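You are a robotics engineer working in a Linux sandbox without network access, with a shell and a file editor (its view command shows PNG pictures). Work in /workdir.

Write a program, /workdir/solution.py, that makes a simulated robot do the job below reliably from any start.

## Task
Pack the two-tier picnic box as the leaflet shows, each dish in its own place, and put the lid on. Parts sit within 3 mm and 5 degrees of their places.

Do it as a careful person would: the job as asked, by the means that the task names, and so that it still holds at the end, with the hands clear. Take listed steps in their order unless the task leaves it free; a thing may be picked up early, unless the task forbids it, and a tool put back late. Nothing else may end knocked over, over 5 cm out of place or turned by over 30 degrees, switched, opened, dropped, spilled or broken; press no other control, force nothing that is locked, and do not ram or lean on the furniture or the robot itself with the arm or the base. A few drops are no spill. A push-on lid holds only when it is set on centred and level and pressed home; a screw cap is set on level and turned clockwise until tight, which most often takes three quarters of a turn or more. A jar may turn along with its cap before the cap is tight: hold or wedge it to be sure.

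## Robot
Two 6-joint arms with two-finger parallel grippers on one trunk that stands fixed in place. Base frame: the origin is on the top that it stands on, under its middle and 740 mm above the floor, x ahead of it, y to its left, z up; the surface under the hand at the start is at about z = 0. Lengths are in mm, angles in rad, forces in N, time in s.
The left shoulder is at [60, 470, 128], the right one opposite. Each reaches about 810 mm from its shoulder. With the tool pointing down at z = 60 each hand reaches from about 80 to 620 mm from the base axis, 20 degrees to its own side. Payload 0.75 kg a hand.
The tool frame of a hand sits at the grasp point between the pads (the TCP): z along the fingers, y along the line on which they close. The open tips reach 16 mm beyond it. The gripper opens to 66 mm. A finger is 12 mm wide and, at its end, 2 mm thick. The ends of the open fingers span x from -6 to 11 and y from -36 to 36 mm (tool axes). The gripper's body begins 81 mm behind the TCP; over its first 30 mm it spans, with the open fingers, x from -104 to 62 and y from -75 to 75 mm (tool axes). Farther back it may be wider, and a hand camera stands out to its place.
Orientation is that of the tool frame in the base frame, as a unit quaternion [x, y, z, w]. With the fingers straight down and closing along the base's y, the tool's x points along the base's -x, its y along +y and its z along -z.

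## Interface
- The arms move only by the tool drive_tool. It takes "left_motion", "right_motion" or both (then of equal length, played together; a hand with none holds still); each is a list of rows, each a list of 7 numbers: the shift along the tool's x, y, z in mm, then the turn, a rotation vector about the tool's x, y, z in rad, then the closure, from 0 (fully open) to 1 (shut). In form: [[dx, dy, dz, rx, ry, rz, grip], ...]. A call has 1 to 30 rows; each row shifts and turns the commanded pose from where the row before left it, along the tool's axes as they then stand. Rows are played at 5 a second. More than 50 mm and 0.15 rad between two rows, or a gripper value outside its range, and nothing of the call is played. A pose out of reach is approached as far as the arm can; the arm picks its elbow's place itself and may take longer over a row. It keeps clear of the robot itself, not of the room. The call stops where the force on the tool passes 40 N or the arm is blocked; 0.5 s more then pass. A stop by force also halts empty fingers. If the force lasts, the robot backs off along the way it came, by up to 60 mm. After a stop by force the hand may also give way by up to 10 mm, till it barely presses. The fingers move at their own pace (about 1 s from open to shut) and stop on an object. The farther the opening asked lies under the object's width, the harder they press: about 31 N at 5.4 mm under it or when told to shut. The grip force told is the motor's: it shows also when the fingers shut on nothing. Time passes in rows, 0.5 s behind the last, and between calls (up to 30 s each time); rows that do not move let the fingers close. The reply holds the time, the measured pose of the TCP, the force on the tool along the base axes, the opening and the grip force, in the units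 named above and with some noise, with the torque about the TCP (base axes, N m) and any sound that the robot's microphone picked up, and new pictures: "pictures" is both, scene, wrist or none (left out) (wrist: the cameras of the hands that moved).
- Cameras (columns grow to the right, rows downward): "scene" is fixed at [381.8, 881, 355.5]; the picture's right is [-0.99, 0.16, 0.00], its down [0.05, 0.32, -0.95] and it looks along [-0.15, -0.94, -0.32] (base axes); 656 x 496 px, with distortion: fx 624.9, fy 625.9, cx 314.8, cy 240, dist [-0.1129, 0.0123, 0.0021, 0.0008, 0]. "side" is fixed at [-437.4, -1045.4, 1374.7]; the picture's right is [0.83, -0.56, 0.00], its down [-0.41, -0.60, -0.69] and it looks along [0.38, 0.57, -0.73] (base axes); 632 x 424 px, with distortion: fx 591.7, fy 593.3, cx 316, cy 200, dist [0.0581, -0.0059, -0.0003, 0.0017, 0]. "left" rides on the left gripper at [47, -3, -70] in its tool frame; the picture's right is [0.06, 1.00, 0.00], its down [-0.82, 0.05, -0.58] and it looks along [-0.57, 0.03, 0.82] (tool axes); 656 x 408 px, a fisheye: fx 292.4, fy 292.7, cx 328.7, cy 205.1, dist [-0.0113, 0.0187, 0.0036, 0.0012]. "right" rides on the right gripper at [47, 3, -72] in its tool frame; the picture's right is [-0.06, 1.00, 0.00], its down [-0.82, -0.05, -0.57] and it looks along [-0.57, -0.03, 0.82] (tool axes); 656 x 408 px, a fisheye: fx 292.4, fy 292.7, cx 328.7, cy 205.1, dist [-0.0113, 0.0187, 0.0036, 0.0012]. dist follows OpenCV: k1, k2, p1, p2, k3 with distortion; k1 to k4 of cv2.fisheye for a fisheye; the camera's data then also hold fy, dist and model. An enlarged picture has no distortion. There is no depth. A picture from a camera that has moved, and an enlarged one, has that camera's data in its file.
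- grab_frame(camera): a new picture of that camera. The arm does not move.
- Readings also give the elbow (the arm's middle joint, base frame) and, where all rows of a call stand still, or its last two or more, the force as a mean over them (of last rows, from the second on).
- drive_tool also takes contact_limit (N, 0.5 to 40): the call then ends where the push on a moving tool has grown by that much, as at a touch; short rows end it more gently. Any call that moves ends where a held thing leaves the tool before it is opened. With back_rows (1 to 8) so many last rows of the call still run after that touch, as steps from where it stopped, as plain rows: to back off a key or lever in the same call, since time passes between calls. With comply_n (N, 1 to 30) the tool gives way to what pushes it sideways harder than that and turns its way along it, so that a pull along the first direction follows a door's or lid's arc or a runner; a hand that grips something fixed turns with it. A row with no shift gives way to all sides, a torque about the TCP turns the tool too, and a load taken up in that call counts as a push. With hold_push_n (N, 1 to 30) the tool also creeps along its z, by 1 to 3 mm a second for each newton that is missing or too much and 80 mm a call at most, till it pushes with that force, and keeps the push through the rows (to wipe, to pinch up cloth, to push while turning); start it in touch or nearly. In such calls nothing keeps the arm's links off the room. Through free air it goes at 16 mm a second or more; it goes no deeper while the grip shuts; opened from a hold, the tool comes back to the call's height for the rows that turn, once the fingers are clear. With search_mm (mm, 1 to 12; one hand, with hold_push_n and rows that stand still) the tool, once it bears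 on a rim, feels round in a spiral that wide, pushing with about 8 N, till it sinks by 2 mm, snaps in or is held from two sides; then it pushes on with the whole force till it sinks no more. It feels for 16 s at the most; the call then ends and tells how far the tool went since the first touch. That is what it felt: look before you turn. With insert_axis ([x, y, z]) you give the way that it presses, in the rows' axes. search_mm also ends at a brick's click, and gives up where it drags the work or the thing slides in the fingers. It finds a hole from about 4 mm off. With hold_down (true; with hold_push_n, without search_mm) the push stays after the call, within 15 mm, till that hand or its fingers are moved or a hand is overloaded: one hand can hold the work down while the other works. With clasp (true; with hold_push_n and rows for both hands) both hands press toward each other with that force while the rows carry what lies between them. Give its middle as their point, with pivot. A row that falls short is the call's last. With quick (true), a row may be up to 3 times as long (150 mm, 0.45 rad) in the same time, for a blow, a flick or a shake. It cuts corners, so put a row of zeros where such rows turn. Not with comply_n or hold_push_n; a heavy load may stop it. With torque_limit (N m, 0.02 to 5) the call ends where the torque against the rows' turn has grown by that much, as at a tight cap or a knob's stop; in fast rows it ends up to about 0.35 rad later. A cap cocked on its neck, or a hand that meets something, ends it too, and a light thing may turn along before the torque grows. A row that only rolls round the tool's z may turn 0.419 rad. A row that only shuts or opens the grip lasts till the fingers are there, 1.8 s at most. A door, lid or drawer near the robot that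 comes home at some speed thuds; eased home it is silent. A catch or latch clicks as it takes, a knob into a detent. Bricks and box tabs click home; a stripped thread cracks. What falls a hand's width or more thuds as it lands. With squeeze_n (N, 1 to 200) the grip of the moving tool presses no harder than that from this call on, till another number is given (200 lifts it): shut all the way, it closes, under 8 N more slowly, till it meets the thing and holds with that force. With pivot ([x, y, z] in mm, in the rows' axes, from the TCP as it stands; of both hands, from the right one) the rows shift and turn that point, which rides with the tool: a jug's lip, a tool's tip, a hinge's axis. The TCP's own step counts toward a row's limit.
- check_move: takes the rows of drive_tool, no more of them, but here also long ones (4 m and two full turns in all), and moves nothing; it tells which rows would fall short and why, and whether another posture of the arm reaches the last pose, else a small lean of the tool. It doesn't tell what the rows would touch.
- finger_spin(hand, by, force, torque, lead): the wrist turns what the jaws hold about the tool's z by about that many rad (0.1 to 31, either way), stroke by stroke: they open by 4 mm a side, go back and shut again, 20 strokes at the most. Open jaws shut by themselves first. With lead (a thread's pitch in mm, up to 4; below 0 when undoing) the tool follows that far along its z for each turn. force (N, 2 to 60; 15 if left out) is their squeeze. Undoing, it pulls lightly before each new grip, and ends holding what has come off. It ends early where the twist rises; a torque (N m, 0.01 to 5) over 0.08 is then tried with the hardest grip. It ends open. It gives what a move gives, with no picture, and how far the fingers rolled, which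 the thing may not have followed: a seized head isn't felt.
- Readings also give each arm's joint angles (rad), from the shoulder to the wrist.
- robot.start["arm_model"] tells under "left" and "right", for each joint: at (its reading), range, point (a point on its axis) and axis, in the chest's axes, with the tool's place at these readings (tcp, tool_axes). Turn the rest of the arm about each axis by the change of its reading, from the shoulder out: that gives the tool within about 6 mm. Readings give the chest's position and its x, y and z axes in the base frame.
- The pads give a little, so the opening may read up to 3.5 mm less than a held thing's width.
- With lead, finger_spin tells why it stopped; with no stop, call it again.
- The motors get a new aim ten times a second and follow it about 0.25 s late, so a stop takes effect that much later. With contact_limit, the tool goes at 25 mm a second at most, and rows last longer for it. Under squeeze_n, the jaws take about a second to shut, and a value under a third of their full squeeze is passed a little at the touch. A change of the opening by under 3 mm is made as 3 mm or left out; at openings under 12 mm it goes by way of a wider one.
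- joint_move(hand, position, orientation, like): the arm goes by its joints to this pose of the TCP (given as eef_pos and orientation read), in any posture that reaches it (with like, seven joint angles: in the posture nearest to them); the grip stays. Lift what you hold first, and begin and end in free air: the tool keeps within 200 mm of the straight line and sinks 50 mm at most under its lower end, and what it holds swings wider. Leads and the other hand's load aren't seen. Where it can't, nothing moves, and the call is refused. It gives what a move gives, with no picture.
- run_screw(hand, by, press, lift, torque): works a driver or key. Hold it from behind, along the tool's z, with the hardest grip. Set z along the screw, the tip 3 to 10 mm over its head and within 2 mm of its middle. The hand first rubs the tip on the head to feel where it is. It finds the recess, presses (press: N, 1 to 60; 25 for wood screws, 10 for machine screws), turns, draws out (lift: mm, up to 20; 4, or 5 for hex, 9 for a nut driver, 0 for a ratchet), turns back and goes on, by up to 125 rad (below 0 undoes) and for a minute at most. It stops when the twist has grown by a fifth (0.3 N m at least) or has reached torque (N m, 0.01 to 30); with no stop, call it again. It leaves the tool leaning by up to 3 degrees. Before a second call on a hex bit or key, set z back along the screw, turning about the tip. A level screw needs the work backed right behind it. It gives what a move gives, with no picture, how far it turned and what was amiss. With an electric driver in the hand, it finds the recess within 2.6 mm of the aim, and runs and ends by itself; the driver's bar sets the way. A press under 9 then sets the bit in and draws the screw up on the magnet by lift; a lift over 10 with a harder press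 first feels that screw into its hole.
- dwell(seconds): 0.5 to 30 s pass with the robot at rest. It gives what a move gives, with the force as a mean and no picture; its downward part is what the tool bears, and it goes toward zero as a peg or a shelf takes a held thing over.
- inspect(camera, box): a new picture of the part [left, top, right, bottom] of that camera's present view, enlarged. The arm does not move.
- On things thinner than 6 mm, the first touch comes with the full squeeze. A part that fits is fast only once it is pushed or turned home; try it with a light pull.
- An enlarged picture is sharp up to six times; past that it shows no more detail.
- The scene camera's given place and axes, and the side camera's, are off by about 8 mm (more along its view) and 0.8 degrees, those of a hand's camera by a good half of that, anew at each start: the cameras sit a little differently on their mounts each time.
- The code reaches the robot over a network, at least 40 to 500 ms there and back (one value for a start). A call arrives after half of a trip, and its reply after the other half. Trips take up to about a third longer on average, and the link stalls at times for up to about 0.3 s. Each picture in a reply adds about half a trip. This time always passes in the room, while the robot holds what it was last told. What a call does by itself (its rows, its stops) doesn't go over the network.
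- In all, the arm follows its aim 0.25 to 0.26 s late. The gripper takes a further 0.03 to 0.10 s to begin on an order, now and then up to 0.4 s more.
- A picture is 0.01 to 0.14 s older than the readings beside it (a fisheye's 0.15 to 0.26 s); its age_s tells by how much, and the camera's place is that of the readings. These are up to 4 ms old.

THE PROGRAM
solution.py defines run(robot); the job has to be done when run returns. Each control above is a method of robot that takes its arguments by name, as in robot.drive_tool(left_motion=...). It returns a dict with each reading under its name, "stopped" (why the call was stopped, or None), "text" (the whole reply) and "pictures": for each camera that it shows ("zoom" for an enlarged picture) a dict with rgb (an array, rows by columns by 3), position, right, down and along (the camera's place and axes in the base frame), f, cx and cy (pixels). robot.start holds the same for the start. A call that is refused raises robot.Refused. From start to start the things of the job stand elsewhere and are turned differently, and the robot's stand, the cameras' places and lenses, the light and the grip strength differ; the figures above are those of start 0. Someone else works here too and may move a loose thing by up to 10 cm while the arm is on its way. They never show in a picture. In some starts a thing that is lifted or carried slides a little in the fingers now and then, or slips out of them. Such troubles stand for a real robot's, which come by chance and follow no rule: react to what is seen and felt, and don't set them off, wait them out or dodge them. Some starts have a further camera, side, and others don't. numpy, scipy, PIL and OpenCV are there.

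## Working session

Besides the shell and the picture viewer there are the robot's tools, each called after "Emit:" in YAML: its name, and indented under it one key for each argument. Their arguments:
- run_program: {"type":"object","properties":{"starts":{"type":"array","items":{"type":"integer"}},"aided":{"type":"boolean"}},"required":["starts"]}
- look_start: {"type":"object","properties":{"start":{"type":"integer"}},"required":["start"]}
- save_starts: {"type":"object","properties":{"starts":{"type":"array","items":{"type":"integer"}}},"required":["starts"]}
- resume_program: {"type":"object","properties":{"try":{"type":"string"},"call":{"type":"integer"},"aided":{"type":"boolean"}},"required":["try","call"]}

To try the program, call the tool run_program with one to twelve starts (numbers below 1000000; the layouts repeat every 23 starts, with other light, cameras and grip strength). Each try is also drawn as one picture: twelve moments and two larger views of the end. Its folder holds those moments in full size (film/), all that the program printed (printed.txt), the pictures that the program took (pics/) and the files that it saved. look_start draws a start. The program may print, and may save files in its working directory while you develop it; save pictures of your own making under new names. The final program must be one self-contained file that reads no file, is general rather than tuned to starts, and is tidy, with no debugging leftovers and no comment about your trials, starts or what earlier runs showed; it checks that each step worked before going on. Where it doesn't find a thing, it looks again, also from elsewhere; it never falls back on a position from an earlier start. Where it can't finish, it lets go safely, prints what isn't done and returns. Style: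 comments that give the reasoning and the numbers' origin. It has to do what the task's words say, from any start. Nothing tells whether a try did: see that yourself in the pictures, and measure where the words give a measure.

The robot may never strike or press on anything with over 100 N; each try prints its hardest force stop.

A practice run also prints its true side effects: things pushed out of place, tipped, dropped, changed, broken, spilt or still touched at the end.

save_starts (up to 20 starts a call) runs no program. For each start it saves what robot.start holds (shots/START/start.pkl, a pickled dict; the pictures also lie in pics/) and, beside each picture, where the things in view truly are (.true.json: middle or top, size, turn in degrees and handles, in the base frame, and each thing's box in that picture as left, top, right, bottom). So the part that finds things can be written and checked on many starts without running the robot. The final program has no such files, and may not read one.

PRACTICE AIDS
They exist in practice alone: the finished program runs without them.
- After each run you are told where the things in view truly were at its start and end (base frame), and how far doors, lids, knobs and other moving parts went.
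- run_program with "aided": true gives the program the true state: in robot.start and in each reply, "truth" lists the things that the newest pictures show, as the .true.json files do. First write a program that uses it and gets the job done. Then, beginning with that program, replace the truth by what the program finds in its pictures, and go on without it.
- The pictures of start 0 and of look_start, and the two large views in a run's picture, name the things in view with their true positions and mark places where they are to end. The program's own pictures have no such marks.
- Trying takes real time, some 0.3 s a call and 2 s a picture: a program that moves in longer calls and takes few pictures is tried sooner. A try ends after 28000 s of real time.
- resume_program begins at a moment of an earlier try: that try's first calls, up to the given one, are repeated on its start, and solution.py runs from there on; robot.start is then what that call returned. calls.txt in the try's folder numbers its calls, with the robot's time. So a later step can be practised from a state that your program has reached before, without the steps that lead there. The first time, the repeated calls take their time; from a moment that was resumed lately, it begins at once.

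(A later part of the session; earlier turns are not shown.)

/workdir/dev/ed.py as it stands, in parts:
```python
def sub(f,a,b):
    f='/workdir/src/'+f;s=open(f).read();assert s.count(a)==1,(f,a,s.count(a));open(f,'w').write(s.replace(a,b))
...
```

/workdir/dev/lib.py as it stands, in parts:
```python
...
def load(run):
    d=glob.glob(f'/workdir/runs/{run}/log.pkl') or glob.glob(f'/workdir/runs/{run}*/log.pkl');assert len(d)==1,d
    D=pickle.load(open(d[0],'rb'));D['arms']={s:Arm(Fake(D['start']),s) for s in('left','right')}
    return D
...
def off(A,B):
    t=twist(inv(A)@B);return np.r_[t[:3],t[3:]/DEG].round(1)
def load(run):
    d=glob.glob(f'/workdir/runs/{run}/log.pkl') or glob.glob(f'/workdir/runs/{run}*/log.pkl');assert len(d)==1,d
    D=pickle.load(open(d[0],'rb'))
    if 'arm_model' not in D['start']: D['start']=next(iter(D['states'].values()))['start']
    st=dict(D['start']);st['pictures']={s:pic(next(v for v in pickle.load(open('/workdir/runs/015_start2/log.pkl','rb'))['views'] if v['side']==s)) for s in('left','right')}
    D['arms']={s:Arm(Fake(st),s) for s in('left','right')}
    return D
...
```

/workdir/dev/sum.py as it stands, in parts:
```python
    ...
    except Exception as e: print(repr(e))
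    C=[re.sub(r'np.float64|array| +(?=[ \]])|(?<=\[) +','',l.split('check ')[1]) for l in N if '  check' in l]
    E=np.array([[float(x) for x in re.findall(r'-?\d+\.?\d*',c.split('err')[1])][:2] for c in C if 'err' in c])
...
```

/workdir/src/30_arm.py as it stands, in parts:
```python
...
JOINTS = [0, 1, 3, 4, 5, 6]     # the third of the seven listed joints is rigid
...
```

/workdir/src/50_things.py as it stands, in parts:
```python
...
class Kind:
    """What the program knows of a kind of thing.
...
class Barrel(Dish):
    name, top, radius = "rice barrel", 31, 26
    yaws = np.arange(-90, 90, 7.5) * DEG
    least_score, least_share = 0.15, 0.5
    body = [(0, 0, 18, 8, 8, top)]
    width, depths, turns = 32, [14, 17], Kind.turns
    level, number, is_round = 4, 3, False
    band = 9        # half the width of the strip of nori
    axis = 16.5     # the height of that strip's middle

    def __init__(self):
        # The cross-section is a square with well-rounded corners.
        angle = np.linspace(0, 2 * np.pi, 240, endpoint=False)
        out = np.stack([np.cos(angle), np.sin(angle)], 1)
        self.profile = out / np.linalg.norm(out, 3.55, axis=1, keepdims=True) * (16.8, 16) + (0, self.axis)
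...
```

```bash
cd /workdir && python3 - <<'EOF'
exec(open('/workdir/dev/ed.py').read())
sub('50_things.py','''    width, depths, turns = 32, [14, 17], Kind.turns
''','''    width, depths, turns, squash = 32, [14, 17], Kind.turns, (1, 0.9, 1)
''')
EOF
cat > dev/t79.py <<'EOF'
exec(open('dev/lib.py').read())
import collections
from multiprocessing import Pool
def one(r):
    D=load(r);out=[];tags=[(v['call'],v['tag']) for v in D['views']];off={v['side']:v['offsets'] for v in D['views']}
    for n,name,k,rep in D['log']:
        if name!='drive_tool': continue
        for s in('left','right'):
            if s+'_motion' in k:
                a=D['arms'][s];q=np.array(rep[s+'_joint angles'])[JOINTS];tag=next((t for c,t in tags if c>=n),'end') or ('cal' if n<33 else 'survey')
                for w,qq in(('read',q),('true',q+off[s])):
                    m=np.minimum(qq-a.limits[:,0],a.limits[:,1]-qq);out.append((s[0],tag,w,m.min(),int(m.argmin()),r[-8:],n))
    return out
if __name__=='__main__':
    R=sum(Pool(6).map(one,[d.split('/')[-1] for d in sorted(glob.glob('/workdir/runs/05[01]*'))]),[])
    G=collections.defaultdict(list)
    for s,tag,w,m,j,r,n in R: G[s,tag,w].append((round(m,2),j,r,n))
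    for k in sorted(G):
        if min(G[k])[0]<0.4: print(k,sorted(G[k])[:3])
EOF
python3 dev/t79.py | sed 's/np.float64//g'; sed -n 46,71p src/60_calibrate.py
```

```text
('l', 'black bean cup', 'read') [((0.37), 4, 'start107', 193), ((0.37), 4, 'start107', 199), ((0.43), 4, '_start96', 156)]
('l', 'cal', 'read') [((0.39), 4, '_start90', 17), ((0.39), 4, 'start105', 17), ((0.4), 4, '_start92', 17)]
('l', 'cal', 'true') [((0.37), 4, 'start103', 17), ((0.37), 4, 'start105', 17), ((0.37), 4, 'start108', 15)]
('l', 'check', 'read') [((0.36), 4, 'start102', 498), ((0.36), 4, 'start102', 524), ((0.36), 4, 'start107', 534)]
('l', 'check', 'true') [((0.39), 4, '_start94', 586), ((0.39), 4, '_start98', 594), ((0.4), 4, '_start90', 690)]
('l', 'end', 'read') [((0.36), 4, 'start102', 565), ((0.37), 4, '_start92', 582), ((0.37), 4, '_start95', 505)]
('l', 'end', 'true') [((0.39), 4, '_start98', 660), ((0.39), 4, 'start111', 557), ((0.4), 4, '_start89', 747)]
('l', 'green divider', 'read') [((0.36), 4, 'start102', 248), ((0.37), 4, '_start92', 274), ((0.37), 4, '_start95', 225)]
('l', 'lid', 'read') [((0.24), 2, '_start93', 548), ((0.38), 4, 'start102', 550), ((0.38), 4, 'start107', 640)]
('l', 'lid', 'true') [((0.24), 2, '_start93', 548), ((0.41), 4, 'start104', 536), ((0.42), 4, 'start107', 640)]
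('l', 'long gold divider', 'read') [((0.36), 4, 'start102', 54), ((0.37), 4, '_start95', 52), ((0.37), 4, 'start107', 54)]
('l', 'potato salad cup', 'read') [((0.36), 4, 'start102', 114), ((0.37), 4, '_start92', 135), ((0.37), 4, 'start107', 136)]
('l', 'potato salad cup', 'true') [((0.39), 4, '_start94', 167), ((0.4), 4, '_start89', 125), ((0.4), 4, '_start91', 127)]
('l', 'rice barrel', 'read') [((0.28), 4, '_start89', 513), ((0.31), 4, '_start90', 396), ((0.33), 4, '_start99', 340)]
('l', 'rice barrel', 'true') [((0.27), 4, '_start89', 513), ((0.31), 4, '_start90', 396), ((0.32), 4, '_start99', 340)]
('l', 'short gold divider', 'read') [((0.37), 4, 'start102', 83), ((0.37), 4, 'start107', 83), ((0.38), 4, '_start92', 87)]
('l', 'survey', 'read') [((0.12), 4, 'start102', 40), ((0.13), 4, '_start92', 40), ((0.13), 4, 'start107', 40)]
('l', 'survey', 'true') [((0.15), 4, 'start108', 40), ((0.15), 4, 'start110', 40), ((0.16), 4, '_start92', 40)]
('l', 'sushi roll', 'read') [((0.27), 4, 'start111', 450), ((0.35), 4, 'start102', 394), ((0.36), 4, '_start98', 591)]
('l', 'sushi roll', 'true') [((0.27), 4, 'start111', 450), ((0.38), 4, '_start98', 591), ((0.38), 4, 'start108', 403)]
('r', 'black bean cup', 'read') [((0.26), 4, 'start107', 200), ((0.35), 1, '_start98', 201), ((0.35), 1, '_start98', 202)]
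('r', 'black bean cup', 'true') [((0.25), 4, 'start107', 200), ((0.35), 1, '_start98', 203), ((0.35), 1, '_start98', 204)]
('r', 'cal', 'true') [((0.35), 4, '_start92', 30), ((0.35), 4, '_start92', 32), ((0.37), 4, '_start95', 32)]
('r', 'carrot salad cup', 'read') [((0.35), 1, '_start90', 184), ((0.35), 1, '_start90', 187), ((0.35), 1, '_start90', 189)]
('r', 'carrot salad cup', 'true') [((0.35), 1, '_start90', 184), ((0.35), 1, '_start90', 187), ((0.35), 1, '_start90', 188)]
('r', 'check', 'read') [((0.35), 1, '_start92', 221), ((0.35), 1, '_start93', 223), ((0.35), 1, '_start97', 189)]
('r', 'check', 'true') [((0.35), 1, '_start92', 221), ((0.35), 1, '_start93', 223), ((0.35), 1, 'start100', 240)]
('r', 'end', 'read') [((0.37), 4, '_start89', 748), ((0.37), 4, '_start90', 728), ((0.38), 4, '_start99', 526)]
('r', 'green bean cup', 'read') [((0.35), 4, 'start100', 220), ((0.37), 4, '_start89', 279), ((0.37), 4, 'start106', 236)]
('r', 'green bean cup', 'true') [((0.36), 4, 'start100', 220), ((0.38), 4, 'start106', 236), ((0.41), 4, '_start89', 279)]
('r', 'green divider', 'read') [((0.27), 4, '_start89', 411), ((0.3), 4, '_start90', 284), ((0.33), 4, '_start89', 404)]
('r', 'green divider', 'true') [((0.3), 4, '_start89', 411), ((0.34), 4, '_start90', 284), ((0.37), 4, '_start89', 398)]
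('r', 'potato salad cup', 'read') [((0.28), 1, '_start99', 138), ((0.29), 1, '_start97', 120), ((0.29), 1, '_start97', 123)]
('r', 'potato salad cup', 'true') [((0.28), 1, '_start99', 138), ((0.3), 1, '_start97', 120), ((0.3), 1, '_start97', 122)]
('r', 'red tier', 'read') [((0.23), 4, '_start89', 361), ((0.37), 4, '_start89', 351), ((0.37), 4, '_start89', 357)]
('r', 'red tier', 'true') [((0.27), 4, '_start89', 361), ((0.4), 4, '_start89', 357), ((0.41), 4, '_start89', 351)]
('r', 'rice barrel', 'read') [((0.33), 4, '_start90', 387), ((0.34), 4, '_start89', 478), ((0.35), 4, '_start89', 504)]
('r', 'rice barrel', 'true') [((0.37), 4, '_start90', 387), ((0.38), 4, '_start89', 478), ((0.39), 4, '_start89', 504)]
('r', 'survey', 'read') [((0.2), 4, '_start94', 58), ((0.21), 4, 'start106', 48), ((0.22), 4, 'start105', 46)]
('r', 'survey', 'true') [((0.18), 4, '_start94', 58), ((0.21), 4, 'start106', 48), ((0.22), 4, '_start94', 50)]
('r', 'sushi roll', 'read') [((0.38), 4, '_start90', 468), ((0.38), 4, 'start101', 423), ((0.39), 4, '_start89', 625)]
    first = sightings[0][2].pose
    solution = least_squares(misses, np.r_[first[:2, 3], yaw_of(first), np.zeros(12 * len(arms))],
                             x_scale="jac", max_nfev=30)
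    return *unpack(solution.x), np.sqrt(np.mean(solution.fun[12 * len(arms):].reshape(-1, 6) ** 2, 1))


def sight_tier(arm, tier):
    """Picture the empty black tier, at about this pose, from several sides; returns the sightings."""
    sightings, centre = [], tier[:2, 3]
    for heading, distance, dip, lean, cant in CALIBRATION_VIEWS:
        T = aim_camera((*centre, BLACK.top), -arm.sign * heading * DEG, distance, dip * DEG,
                       lean * DEG, -arm.sign * cant * DEG)
        if arm.joints_for(T) is None:
            continue
        with suppress(Trouble):
            arm.move(T, rest=2)
            view = arm.look()
            found = max((fit([view], BLACK.edges, BLACK.like(guess, tier), ANYHOW, slack=15)
                         for guess in search(view, BLACK, 0, centre, 140) + [tier]), key=lambda found: found.count)
            if found.count > 70 and found.share > 0.85:
                sightings.append((arm, view, found))
                tier = levelled(found.pose, 0)
                # Until it is calibrated, a camera misplaces things by up to 40 mm.
                if np.linalg.norm(tier[:2, 3] - centre) > 50:
                    centre = tier[:2, 3]
    return sightings
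```

```bash
cd /workdir && cat final.sh && ./final.sh && wc -l solution.py && grep -n '#D' solution.py | head; ls; ls src dev
```

```text
#!/bin/sh
cd /workdir
cat src/[1-9]*.py | grep -v '#D$' > solution.py && python3 -m py_compile solution.py && wc -l solution.py && python3 dev/lint.py
2002 solution.py
used once: []
attrs never read: set()
2002 solution.py
__pycache__
build.sh
dev
final.sh
mont.py
pics
runs
shots
solution.py
src
start0
v
dev:
base.py
bias.py
c.py
cam.py
e1.py
e10.py
e11.py
e12.py
e13.py
e14.py
e15.py
e16.py
e2.py
e3.py
e30.py
e31.py
e32.py
e33.py
e34.py
e35.py
e36.py
e37.py
e4.py
e5.py
e6.py
e7.py
e8.py
e9.py
ed.py
end047.txt
end050.txt
errfit.py
errfit2.py
fit0.py
go.py
hist.py
judge.py
kin.py
lagfit.py
lib.py
lint.py
margins.py
n.sh
plot.py
rec.py
res.py
show.py
slips.py
sum.py
t1.py
t10.py
t11.py
t12.py
t13.py
t14.py
t15.py
t16.py
t17.py
t2.py
t20.py
t21.py
t22.py
t23.py
t24.py
t25.py
t26.py
t3.py
t30.py
t31.py
t32.py
t33.py
t34.py
t35.py
t36.py
t37.py
t38.py
t39.py
t4.py
t40.py
t41.py
t42.py
t43.py
t44.py
t45.py
t46.py
t47.py
t48.py
t49.py
t5.py
t50.py
t51.py
t52.py
t53.py
t54.py
t55.py
t56.py
t57.py
t58.py
t6.py
t60.py
t61.py
t62.py
t63.py
t64.py
t65.py
t66.py
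t67.py
t68.py
t69.py
t7.py
t70.py
t71.py
t72.py
t73.py
t74.py
t75.py
t76.py
t77.py
t78.py
t79.py
t8.py
t80.py
t81.py
t82.py
t9.py
tierfits.pkl

src:
10_geom.py
20_view.py
30_arm.py
40_fit.py
50_things.py
60_calibrate.py
70_plan.py
80_pack.py
90_run.py
```

```bash
cd /workdir && cp solution.py /tmp/solution_052.py && rm -rf /tmp/src_052 && cp -r src /tmp/src_052 && sed -n 1,520p solution.py
```

```text
"""Pack the two-tier picnic box as its leaflet shows, and put the lid on.

1. Calibrate. The motors misread the tool's pose by degrees, so each hand camera
   pictures the empty black tier from several sides, and the arm's errors are
   fitted until all pictures agree on where that stands.
2. Take stock. Things are found by their colours, and then measured by fitting
   their edges to the picture.
3. Pack, in the leaflet's order. Each thing is measured again just before it is
   taken, in the fingers, and once it has been let go. While a divider, the red
   tier or the lid goes in, the idle hand's camera watches it against the rim.
4. Check each tier's dishes, and set right any that are off, before covering them.

A step that does not come out as intended raises Trouble. The hand then frees
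itself, and the thing is sought and tried again.
"""

from contextlib import suppress
from copy import copy
from dataclasses import dataclass
from itertools import product

import cv2
import numpy as np
from scipy.ndimage import map_coordinates
from scipy.optimize import least_squares
from scipy.spatial.transform import Rotation

DEG = np.pi / 180


class Trouble(Exception):
    """A step did not come out as intended; the message says how."""


# ---------------------------------------------------------------------------
# Poses are 4 x 4 matrices; lengths are in mm, angles in rad.
# ---------------------------------------------------------------------------

def pose(position=(0, 0, 0), turn=(0, 0, 0)):
    """The pose with this origin and this rotation vector."""
    T = np.eye(4)
    T[:3, :3] = cv2.Rodrigues(np.asarray(turn, float))[0]
    T[:3, 3] = position
    return T


def shift(x=0, y=0, z=0):
    return pose((x, y, z))


def spin(yaw):
    return pose(turn=(0, 0, yaw))


def flat(x, y, z, yaw):
    return pose((x, y, z), (0, 0, yaw))


def inv(T):
    return np.linalg.inv(T)


def apply(T, points):
    return np.asarray(points, float) @ T[:3, :3].T + T[:3, 3]


def twist(T):
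    """Origin and rotation vector of a pose as six numbers."""
    return np.r_[T[:3, 3], Rotation.from_matrix(T[:3, :3]).as_rotvec()]


def yaw_of(T):
    return np.arctan2(T[1, 0], T[0, 0])


def levelled(T, z):
    return flat(T[0, 3], T[1, 3], z, yaw_of(T))


def raised(T, z):
    """T, lifted to the height z if it lies lower."""
    return shift(z=max(z - T[2, 3], 0)) @ T


def apart(A, B):
    """The distance between two poses as seen from above."""
    return np.linalg.norm(A[:2, 3] - B[:2, 3])


def wrap(angle, period=2 * np.pi):
    return (angle + period / 2) % period - period / 2


def unit(v):
    return v / (np.linalg.norm(v, axis=-1, keepdims=True) + 1e-12)


def between(A, B, share):
    """The pose that lies this share of the straight way from A to B."""
    step = twist(inv(A) @ B) * share
    return A @ pose(step[:3], step[3:])


def hand(yaw, lean=0.0, cant=0.0):
    """A tool that points down, its camera looking along the heading yaw.

    lean swings the fingertips forward about the line on which they close;
    cant swings them to the left of the heading.
    """
    return (spin(yaw) @ pose(turn=(0, np.pi, 0)) @ pose(turn=(0, -lean, 0))
            @ pose(turn=(-cant, 0, 0)))


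# ---------------------------------------------------------------------------
# Pictures
# ---------------------------------------------------------------------------

def stated_pose(picture):
    """A camera's pose as the robot states it, from the motors' readings."""
    axes = np.array([picture["right"], picture["down"], picture["along"]], float).T
    u, _, vt = np.linalg.svd(axes)
    T = shift(*picture["position"])
    T[:3, :3] = u @ vt
    return T


class View:
    """One picture of a hand camera, with the camera's calibrated pose."""

    def __init__(self, picture, camera_pose, gains):
        # What was blown out to white has to stay white under the gains.
        balanced = np.minimum(picture["rgb"] * gains, 255 * gains.min())
        self.rgb = cv2.GaussianBlur(balanced.astype(np.float32), (0, 0), 0.7)
        self.pose = camera_pose
        self.cues = {}
        self.focal = np.array([picture["f"], picture.get("fy", picture["f"])])
        self.centre = np.array([picture["cx"], picture["cy"]])
        self.fisheye = picture["dist"][:4] if picture.get("model") == "fisheye" else None
        self.grain = np.sqrt(self.focal[0] / 292)   # an enlarged picture shows a model's faults more plainly
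        self.blind = np.zeros(self.rgb.shape[:2], np.uint8)
        if self.fisheye is not None:
            # The lens lights a circle as wide as the picture.
            rows, cols = np.indices(self.blind.shape)
            self.blind[np.hypot(cols - self.centre[0], rows - self.centre[1]) > 312] = 1

    def cue(self, function):
        """An image computed from the picture's colours, kept for further use."""
        if function not in self.cues:
            self.cues[function] = function(*np.moveaxis(self.rgb, -1, 0))
        return self.cues[function]

    def _bend(self, theta):
        return 1 + sum(k * theta ** (2 * i + 2) for i, k in enumerate(self.fisheye))

    def pixels(self, points):
        """Where points of the base frame show in the picture."""
        c = (np.asarray(points, float) - self.pose[:3, 3]) @ self.pose[:3, :3]
        if self.fisheye is None:
            scale = 1 / np.maximum(c[..., 2], 1e-3)
        else:
            r = np.hypot(c[..., 0], c[..., 1]) + 1e-9
            theta = np.arctan2(r, c[..., 2])
            scale = theta * self._bend(np.minimum(theta, 1.3)) / r
        return self.centre + self.focal * c[..., :2] * scale[..., None]

    def sample(self, image, pixels):
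        return map_coordinates(image, [pixels[..., 1], pixels[..., 0]], order=1, mode="nearest")

    def colour_at(self, points):
        """The mean colour of these points of the base frame."""
        return np.array([self.sample(plane, self.pixels(points)).mean() for plane in np.moveaxis(self.rgb, -1, 0)])

    def sees(self, pixels):
        """Which of these pixels lie in the picture and are not covered."""
        h, w = self.blind.shape
        u, v = np.rint(pixels[..., 0]).astype(int), np.rint(pixels[..., 1]).astype(int)
        inside = (u >= 2) & (u < w - 2) & (v >= 2) & (v < h - 2)
        return inside & (self.blind[np.clip(v, 0, h - 1), np.clip(u, 0, w - 1)] == 0)

    def cover(self, points, margin=4):
        """Mark what a convex body with these corners hides, plus a margin in pixels."""
        # The fisheye bends straight lines, so points along all chords are drawn.
        share = np.linspace(0, 1, 7)[:, None, None, None]
        chords = (points[:, None] * share + points[None] * (1 - share)).reshape(-1, 3)
        chords = chords[(chords - self.pose[:3, 3]) @ self.pose[:3, 2] > 3]
        if len(chords) > 2:
            hull = cv2.convexHull(np.clip(self.pixels(chords), -3000, 3000).astype(np.int32))
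            cv2.fillConvexPoly(self.blind, hull, 1)
            cv2.polylines(self.blind, [hull], True, 1, 2 * margin + 1)

    def uncovered(self):
        """The same view with nothing marked as hidden."""
        view = copy(self)
        view.blind = np.zeros_like(self.blind)
        return view

    def grey_gains(self):
        """Gains that take out the colour cast, judged by what is nearly grey, as the table is.

        They also bring the table's brightness into the range for which the cues are made.
        """
        colours = self.rgb[self.blind == 0]
        low, high = colours.min(1), colours.max(1)
        greys = colours[(low > 0.2 * colours.max()) & (low > 0.7 * high) & (high < 0.96 * colours.max())]
        level = np.median(greys)
        return np.median(greys.mean(1, keepdims=True) / greys, 0) * np.clip(level, 155, 210) / level

# ---------------------------------------------------------------------------
# Arms
# ---------------------------------------------------------------------------

JOINTS = [0, 1, 3, 4, 5, 6]     # the third of the seven listed joints is rigid
# The two links add up to 606 mm; the robot calls the arm stretched near 602.
REACH = 594.0
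WRIST_TO_TCP = 199.7
PICTURE_SIZE = (656, 408)

# A finger is a wedge. Per cross-section, measured in the other hand's pictures:
# z, least x, greatest x and thickness, in the tool's frame.
FINGER_SECTIONS = np.array([(16, -1.5, 9.5, 2), (-36, -22, 21, 25.5), (-47, -28, 29, 28), (-60, -26, 26, 28)])
FINGER = np.array([(x, y, z) for z, *xs, thick in FINGER_SECTIONS for x in xs for y in (0, thick)])
# The fingers' rail and the gripper's body with its cameras, as blocks in the tool's frame.
HAND_BLOCKS = [np.array([(x, y, z) for x in xs for y in (-half, half) for z in zs])
               for xs, half, zs in (((-25, 25), 80, (-70, -110)), ((-115, 62), 25, (-76, -200)))]
NEAR_TCP = np.array([(-15, 0, 10), (15, 0, 10)])
PAD_X = 3.5     # the pads' middle lies this far toward the camera from the TCP


def fingers(opening):
    """The corners of both fingers in the tool's frame."""
    return [(FINGER + (0, opening / 2, 0)) * (1, side, 1) for side in (-1, 1)]


class Arm:
    """One arm: its true pose, and moves that make up for the joints' friction."""

    def __init__(self, robot, side):
        self.robot, self.side = robot, side
        self.sign = 1 if side == "left" else -1
        model = robot.start["arm_model"][side]
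        chest = np.array([0, 0, round(robot.start["chest position"][2])])
        self.zero = np.array(model["at"])[JOINTS]
        self.limits = np.array(model["range"])[JOINTS]
        self.points = np.array(model["point"])[JOINTS] + chest
        self.axes = unit(np.array(model["axis"])[JOINTS])
        self.tool_at_zero = shift(*(model["tcp"] + chest))
        self.tool_at_zero[:3, :3] = Rotation.from_matrix(np.array(model["tool_axes"]).T).as_matrix()
        self.shoulder = self.points[1]
        # What calibration finds: true minus read joint angles, and how the
        # camera truly sits against its stated place.
        self.offsets = np.zeros(6)
        self.mount = np.eye(4)
        self.gains = np.ones(3)
        self.closure = 0.0
        self.held = None                # the pose of what it holds, in the tool's frame
        self.direction = np.zeros(6)    # which way each joint moved last
        self.drift = np.zeros(6)        # the part of its lag that lag() does not foresee
        self.take_in(robot.start)
        self.command = self.read
        self.last_view = self.view_of(robot.start["pictures"][side])

    # -- kinematics ---------------------------------------------------------

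    def forward(self, q):
        """The tool's pose at the joint angles q, and its Jacobian."""
        T, axes, points = np.eye(4), [], []
        for axis, point, angle in zip(self.axes, self.points, q - self.zero):
            axes.append(T[:3, :3] @ axis)
            points.append(apply(T, point))
            joint = pose(turn=axis * angle)
            joint[:3, 3] = point - joint[:3, :3] @ point
            T = T @ joint
        T = T @ self.tool_at_zero
        axes = np.array(axes)
        return T, np.vstack([np.cross(axes, T[:3, 3] - np.array(points)).T, axes.T])

    def inverse(self, T, q):
        """The joint angles nearest to q that give the pose T."""
        for _ in range(40):
            now, jacobian = self.forward(q)
            error = np.r_[T[:3, 3] - now[:3, 3], twist(T @ inv(now))[3:]]
            if np.abs(error[:3]).max() < 0.01 and np.abs(error[3:]).max() < 5e-5:
                return q
            step = np.linalg.solve(jacobian, error)
            q = q + step * min(1, 0.3 / np.abs(step).max())
        raise Trouble(f"the {self.side} arm cannot reach {T[:3, 3].round()}")

    def stretch(self, T):
        """Shoulder-to-wrist distance with the tool at T."""
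        return np.linalg.norm(apply(T, (0, 0, -WRIST_TO_TCP)) - self.shoulder)

    def roll(self, T):
        """About how far the wrist is rolled from its middle with the tool at T."""
        out = apply(T, (0, 0, -WRIST_TO_TCP)) - self.shoulder
        return wrap(np.arctan2(T[1, 1], T[0, 1]) - np.pi / 2 - np.arctan2(out[1], out[0]))

    def joints_for(self, T):
        """The joint angles for the pose T in the arm's usual posture, or None if there are none."""
        if self.stretch(T) > REACH:
            return None
        try:
            q = wrap(self.inverse(T, self.zero))
        except Trouble:
            return None
        return q if np.all((q > self.limits[:, 0] + 0.15) & (q < self.limits[:, 1] - 0.15)) else None

    def within_reach(self, T):
        """T, with the tool tilted toward the shoulder as far as the arm needs to get there."""
        axis = unit(np.cross(T[:3, 3] - self.shoulder, (0, 0, 1)))
        for angle in np.arange(0, 60, 2) * DEG:
            tilted = T.copy()
            tilted[:3, :3] = pose(turn=axis * angle)[:3, :3] @ T[:3, :3]
            if self.stretch(tilted) < REACH - 2:
                break
        return tilted

    def take_in(self, reply):
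        self.reply = reply
        self.read = shift(*reply[self.side + "_eef_pos"])
        self.read[:3, :3] = Rotation.from_quat(reply[self.side + "_orientation"]).as_matrix()
        # The pose is stated more finely than the joint angles are.
        self.q = self.inverse(self.read, np.array(reply[self.side + "_joint angles"])[JOINTS])
        self.width = reply[self.side + "_gripper_width"]

    @property
    def tool(self):
        """Where the tool truly is."""
        return self.forward(self.q + self.offsets)[0]

    def true_camera(self, q, stated, offsets, mount):
        return self.forward(q + offsets)[0] @ inv(self.forward(q)[0]) @ stated @ mount

    # -- moving -------------------------------------------------------------

    def lag(self, q, direction):
        """How far each joint's command lies from where the joint comes to rest.

        Measured on moves through free air: a joint sticks within a band about
        its command, which at the shoulder grows with the arm's lever.
        """
        wrist = apply(self.forward(q)[0], (0, 0, -WRIST_TO_TCP))
        lever = np.linalg.norm((wrist - self.shoulder)[:2])
        middle = np.array([0, -0.048 * lever, -10, 0, 0, 0])
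        band = np.array([2, 0.042 * lever, 7, 2.5, 2.5, 2.5])
        return (middle + direction * band) / 1000

    def ask(self, name, **arguments):
        try:
            return getattr(self.robot, name)(**arguments)
        except self.robot.Refused as refusal:
            raise Trouble(f"{name} was refused: {refusal}") from refusal

    def call(self, name, **arguments):
        self.take_in(self.ask(name, **arguments))
        return self.reply

    def meets_body(self, T):
        """Whether the robot, to keep the hand off its own body, would halt it on its way down to T."""
        command = self.forward(self.joints_for(T) - self.offsets)[0]
        above, beyond = shift(z=80) @ command, shift(x=-4, z=-4) @ command      # with a margin toward the mast
        rows = [[*twist(inv(A) @ B).tolist(), self.closure] for A, B in ((self.command, above), (above, beyond))]
        return "robot's body" in self.ask("check_move", **{self.side + "_motion": rows})["text"]

    def synchronise(self, T):
        """Go to T by the joints: this sets the commanded pose, to which rows add up."""
        self.call("joint_move", hand=self.side, position=T[:3, 3].tolist(),
                  orientation=Rotation.from_matrix(T[:3, :3]).as_quat().tolist())
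        self.command = T

    def play(self, commands, rest=0, **options):
        """Drive through these commanded poses, one row each where the limits allow."""
        rows = []
        for target in commands:
            step = twist(inv(self.command) @ target)
            count = int(max(np.linalg.norm(step[:3]) / 49, np.linalg.norm(step[3:]) / 0.147)) + 1
            start = self.command
            for i in range(count):
                end = between(start, target, (i + 1) / count)
                rows.append([*twist(inv(self.command) @ end).tolist(), self.closure])
                self.command = end
        rows += [[0.0] * 6 + [self.closure]] * rest
        for first in range(0, len(rows), 30):
            reply = self.call("drive_tool", **{self.side + "_motion": rows[first:first + 30]}, **options)
            if reply["stopped"] or "short by" in reply["text"]:
                if "commanded pose is now the measured one" in (reply["stopped"] or ""):
                    self.command = self.read
                else:
                    self.synchronise(self.read)
                self.direction[:] = 0
                raise Trouble(f"the {self.side} arm was stopped: {reply['stopped'] or 'out of reach'}")

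    def move(self, *goals, pace=25.0, rest=1, free=True, **options):
        """Move the true tool along straight lines through the goals, pace mm a row.

        With free=False the tool may bear on something, so what it falls short
        by is not taken for friction.
        """
        here, path = self.tool, []
        for goal in goals:
            step = twist(inv(here) @ goal)
            count = int(max(np.linalg.norm(step[:3]), 250 * np.linalg.norm(step[3:])) / pace) + 1
            path += [between(here, goal, (i + 1) / count) for i in range(count)]
            here = goal
        q = self.q
        turned_at, direction, commands = q.copy(), self.direction.copy(), []
        # A joint that has come to rest within the margin to its limit must still be able to leave.
        low, high = np.minimum(self.limits[:, 0] + 0.05, q - 0.01), np.maximum(self.limits[:, 1] - 0.05, q + 0.01)
        for T in path:
            q = self.inverse(T, q + self.offsets) - self.offsets
            if np.any(q < low) or np.any(q > high):
                raise Trouble(f"a joint of the {self.side} arm would meet its limit")
            # A joint is sent across its band only for more than about half a millimetre.
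            moved = np.abs(q - turned_at) > 0.0012
            direction[moved] = np.sign(q - turned_at)[moved]
            turned_at[moved] = q[moved]
            commands.append(self.forward(q + self.lag(q, direction) + self.drift)[0])
        self.direction = direction
        self.play(commands, rest, **options)
        if free:
            # The aim scatters by about a millimetre, so one move's miss counts only in part.
            self.drift += 0.4 * (self.inverse(self.command, q) - self.q - self.lag(self.q, direction) - self.drift)

    def travel(self, goal, height, pace=40.0):
        """Go up to the height, across, and down to the goal."""
        start, end = (self.within_reach(raised(T, height)) for T in (self.tool, goal))
        postures = [self.inverse(start, self.q + self.offsets), self.joints_for(end)]
        if postures[1] is None:
            raise Trouble(f"the {self.side} arm has no way to {goal[:3, 3].round()}")
        # Halfway the hand is turned as the joints would have it, so that the
        # wrist rolls round the side on which it can.
        halfway = self.forward(np.mean(postures, 0))[0]
        halfway[:3, 3] = (start[:3, 3] + end[:3, 3]) / 2
        # The arm trails its command and would cut the corners without a rest.
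        self.move(start, start, self.within_reach(halfway), end, end, goal, pace=pace, rest=2)

    def miss(self, goal, points=NEAR_TCP):
        """How far these points of the tool are off at most, sideways and in height."""
        error = apply(goal, points) - apply(self.tool, points)
        return np.hypot(error[:, 0], error[:, 1]).max(), np.abs(error[:, 2]).max()

    def settle(self, goal, side, height, points=NEAR_TCP):
        """Correct the tool's pose until the readings put it that near to the goal."""
        for _ in range(6):
            if np.all(np.array(self.miss(goal, points)) < (side, height)):
                break
            self.move(goal)

    def grip(self, opening, force=None):
        """Set the fingers to an opening in mm; 0 shuts them with this force."""
        self.closure = float(np.clip(1 - opening / 66, 0, 1))
        self.play([], rest=4, **({} if force is None else {"squeeze_n": force}))

    def holds(self, kind):
        """Whether the fingers, told to shut, rest on something as wide as this thing."""
        # The pads give by up to 2 mm, and soft food by a quarter of its width.
        return self.closure == 1 and 0.75 * kind.width - 2 < self.width < kind.width + 3

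    def still_holds(self, kind):
        self.grip(0)    # if the thing has gone, the fingers now shut
        return self.holds(kind)

    def hide_in(self, view):
        """Mark what this hand covers in the other hand's view."""
        for part in fingers(self.width) + HAND_BLOCKS:
            view.cover(apply(self.tool, part))

    def look(self):
        picture = self.ask("grab_frame", camera=self.side)["pictures"][self.side]
        self.last_view = self.view_of(picture)
        return self.last_view

    def look_closely(self, points):
        """An enlarged picture of the part of the view in which these points lie."""
        # The camera rides with the tool, so the last wide picture tells where they will show.
        pixels = self.last_view.pixels(apply(self.last_view.tool @ inv(self.tool), points))
        low, high = np.maximum(pixels.min(0) - 8, 0), np.minimum(pixels.max(0) + 8, PICTURE_SIZE)
        reply = self.ask("inspect", camera=self.side, box=[int(edge) for edge in (*low, *high)])
        return self.view_of(reply["pictures"]["zoom"])

    def view_of(self, picture):
        stated = stated_pose(picture)
        view = View(picture, self.true_camera(self.q, stated, self.offsets, self.mount), self.gains)
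        view.q, view.stated, view.tool = self.q, stated, self.tool
        for finger in fingers(self.width):
            view.cover(apply(self.tool, finger), 7)
        return view


# ---------------------------------------------------------------------------
# Fitting a thing's edges to pictures
# ---------------------------------------------------------------------------

class Edges:
    """Points on a thing's edges, in its own frame.

    along is each edge's direction, and upward points across it to the side on
    which the cue (a function of the colours) is the higher, by at least step.
    """

    def __init__(self, points, along, upward, cue, step):
        self.points = np.array(points, float).reshape(-1, 3)
        self.along = np.broadcast_to(along, self.points.shape)
        self.upward = np.broadcast_to(upward, self.points.shape)
        self.cue, self.step = cue, step

    def find(self, view, T, reach):
        """Seek the edges within reach pixels of where they would show with the thing at T.

        Returns the pixels found, the edges' normals in the picture, and for each
        point whether it is in view and whether an edge was found for it.
        """
        expected = view.pixels(apply(T, self.points))
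        tangent = unit(view.pixels(apply(T, self.points + 0.1 * self.along)) - expected)
        normal = tangent[:, ::-1] * (1, -1)
        uphill = view.pixels(apply(T, self.points + 0.1 * self.upward)) - expected
        normal *= np.sign(np.sum(uphill * normal, 1))[:, None]
        offsets = np.arange(-reach - 1.5, reach + 1.51, 0.5)
        across = expected[:, None] + offsets[None, :, None] * normal[:, None]
        profile = view.sample(view.cue(self.cue), across)
        rise = profile[:, 4:] - profile[:, :-4]
```

Emit:
run_program:
  starts: [110]

```text
start 110: the program ran to its end; ended at 1090 s after 569 calls; force stops 0; side effects: none; picture: runs/052_start110/film.png
truly, at the start (base frame, mm): red tier middle [354.0, -281.0, 29.0], turned -77.0 degrees; black lid middle [120.0, 229.0, 21.0], turned -89.0 degrees; long gold divider middle [170.0, -20.0, 25.0], turned -80.0 degrees; short gold divider middle [209.0, -13.0, 25.0], turned -80.0 degrees; green divider middle [131.0, -27.0, 25.0], turned -80.0 degrees; black bean cup middle [149.0, -169.0, 17.0], turned 85.0 degrees; green bean cup middle [109.0, -259.0, 17.0], turned 123.0 degrees; potato salad cup middle [211.0, -257.0, 17.0], turned 88.0 degrees; carrot salad cup middle [268.0, -469.0, 17.0], turned 112.0 degrees; rice barrel middle [322.0, 223.0, 19.0], turned -92.0 degrees; rice barrel middle [329.0, 297.0, 19.0], turned -99.0 degrees; rice barrel middle [337.0, 372.0, 19.0], turned -94.0 degrees; sushi roll middle [398.0, 194.0, 18.0], turned 84.0 degrees; sushi roll middle [405.0, 257.0, 18.0], turned 154.0 degrees; sushi roll middle [411.0, 321.0, 18.0], turned -136.0 degrees; sushi roll middle [418.0, 385.0, 18.0], turned -66.0 degrees
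truly, at the end (base frame, mm): red tier middle [339.0, 0.0, 75.0], turned -90.0 degrees; black lid middle [339.0, 0.0, 119.0], turned -90.0 degrees; long gold divider middle [339.0, 0.0, 24.0], turned -90.0 degrees; short gold divider middle [339.0, 0.0, 24.0], turned 180.0 degrees; green divider middle [339.0, 0.0, 76.0], turned -90.0 degrees; black bean cup middle [301.0, 48.0, 22.0], turned 17.0 degrees; green bean cup middle [302.0, -47.0, 22.0], turned 77.0 degrees; potato salad cup middle [378.0, 48.0, 22.0], turned 65.0 degrees; carrot salad cup middle [378.0, -48.0, 22.0], turned 126.0 degrees; rice barrel middle [300.0, -58.0, 72.0], turned -90.0 degrees; rice barrel middle [301.0, 0.0, 72.0], turned -90.0 degrees; rice barrel middle [302.0, 58.0, 72.0], turned -91.0 degrees; sushi roll middle [376.0, -68.0, 71.0], turned -158.0 degrees; sushi roll middle [377.0, -22.0, 71.0], turned 169.0 degrees; sushi roll middle [377.0, 22.0, 71.0], turned -174.0 degrees; sushi roll middle [377.0, 66.0, 71.0], turned -142.0 degrees
The box is packed and its lid is on.
```

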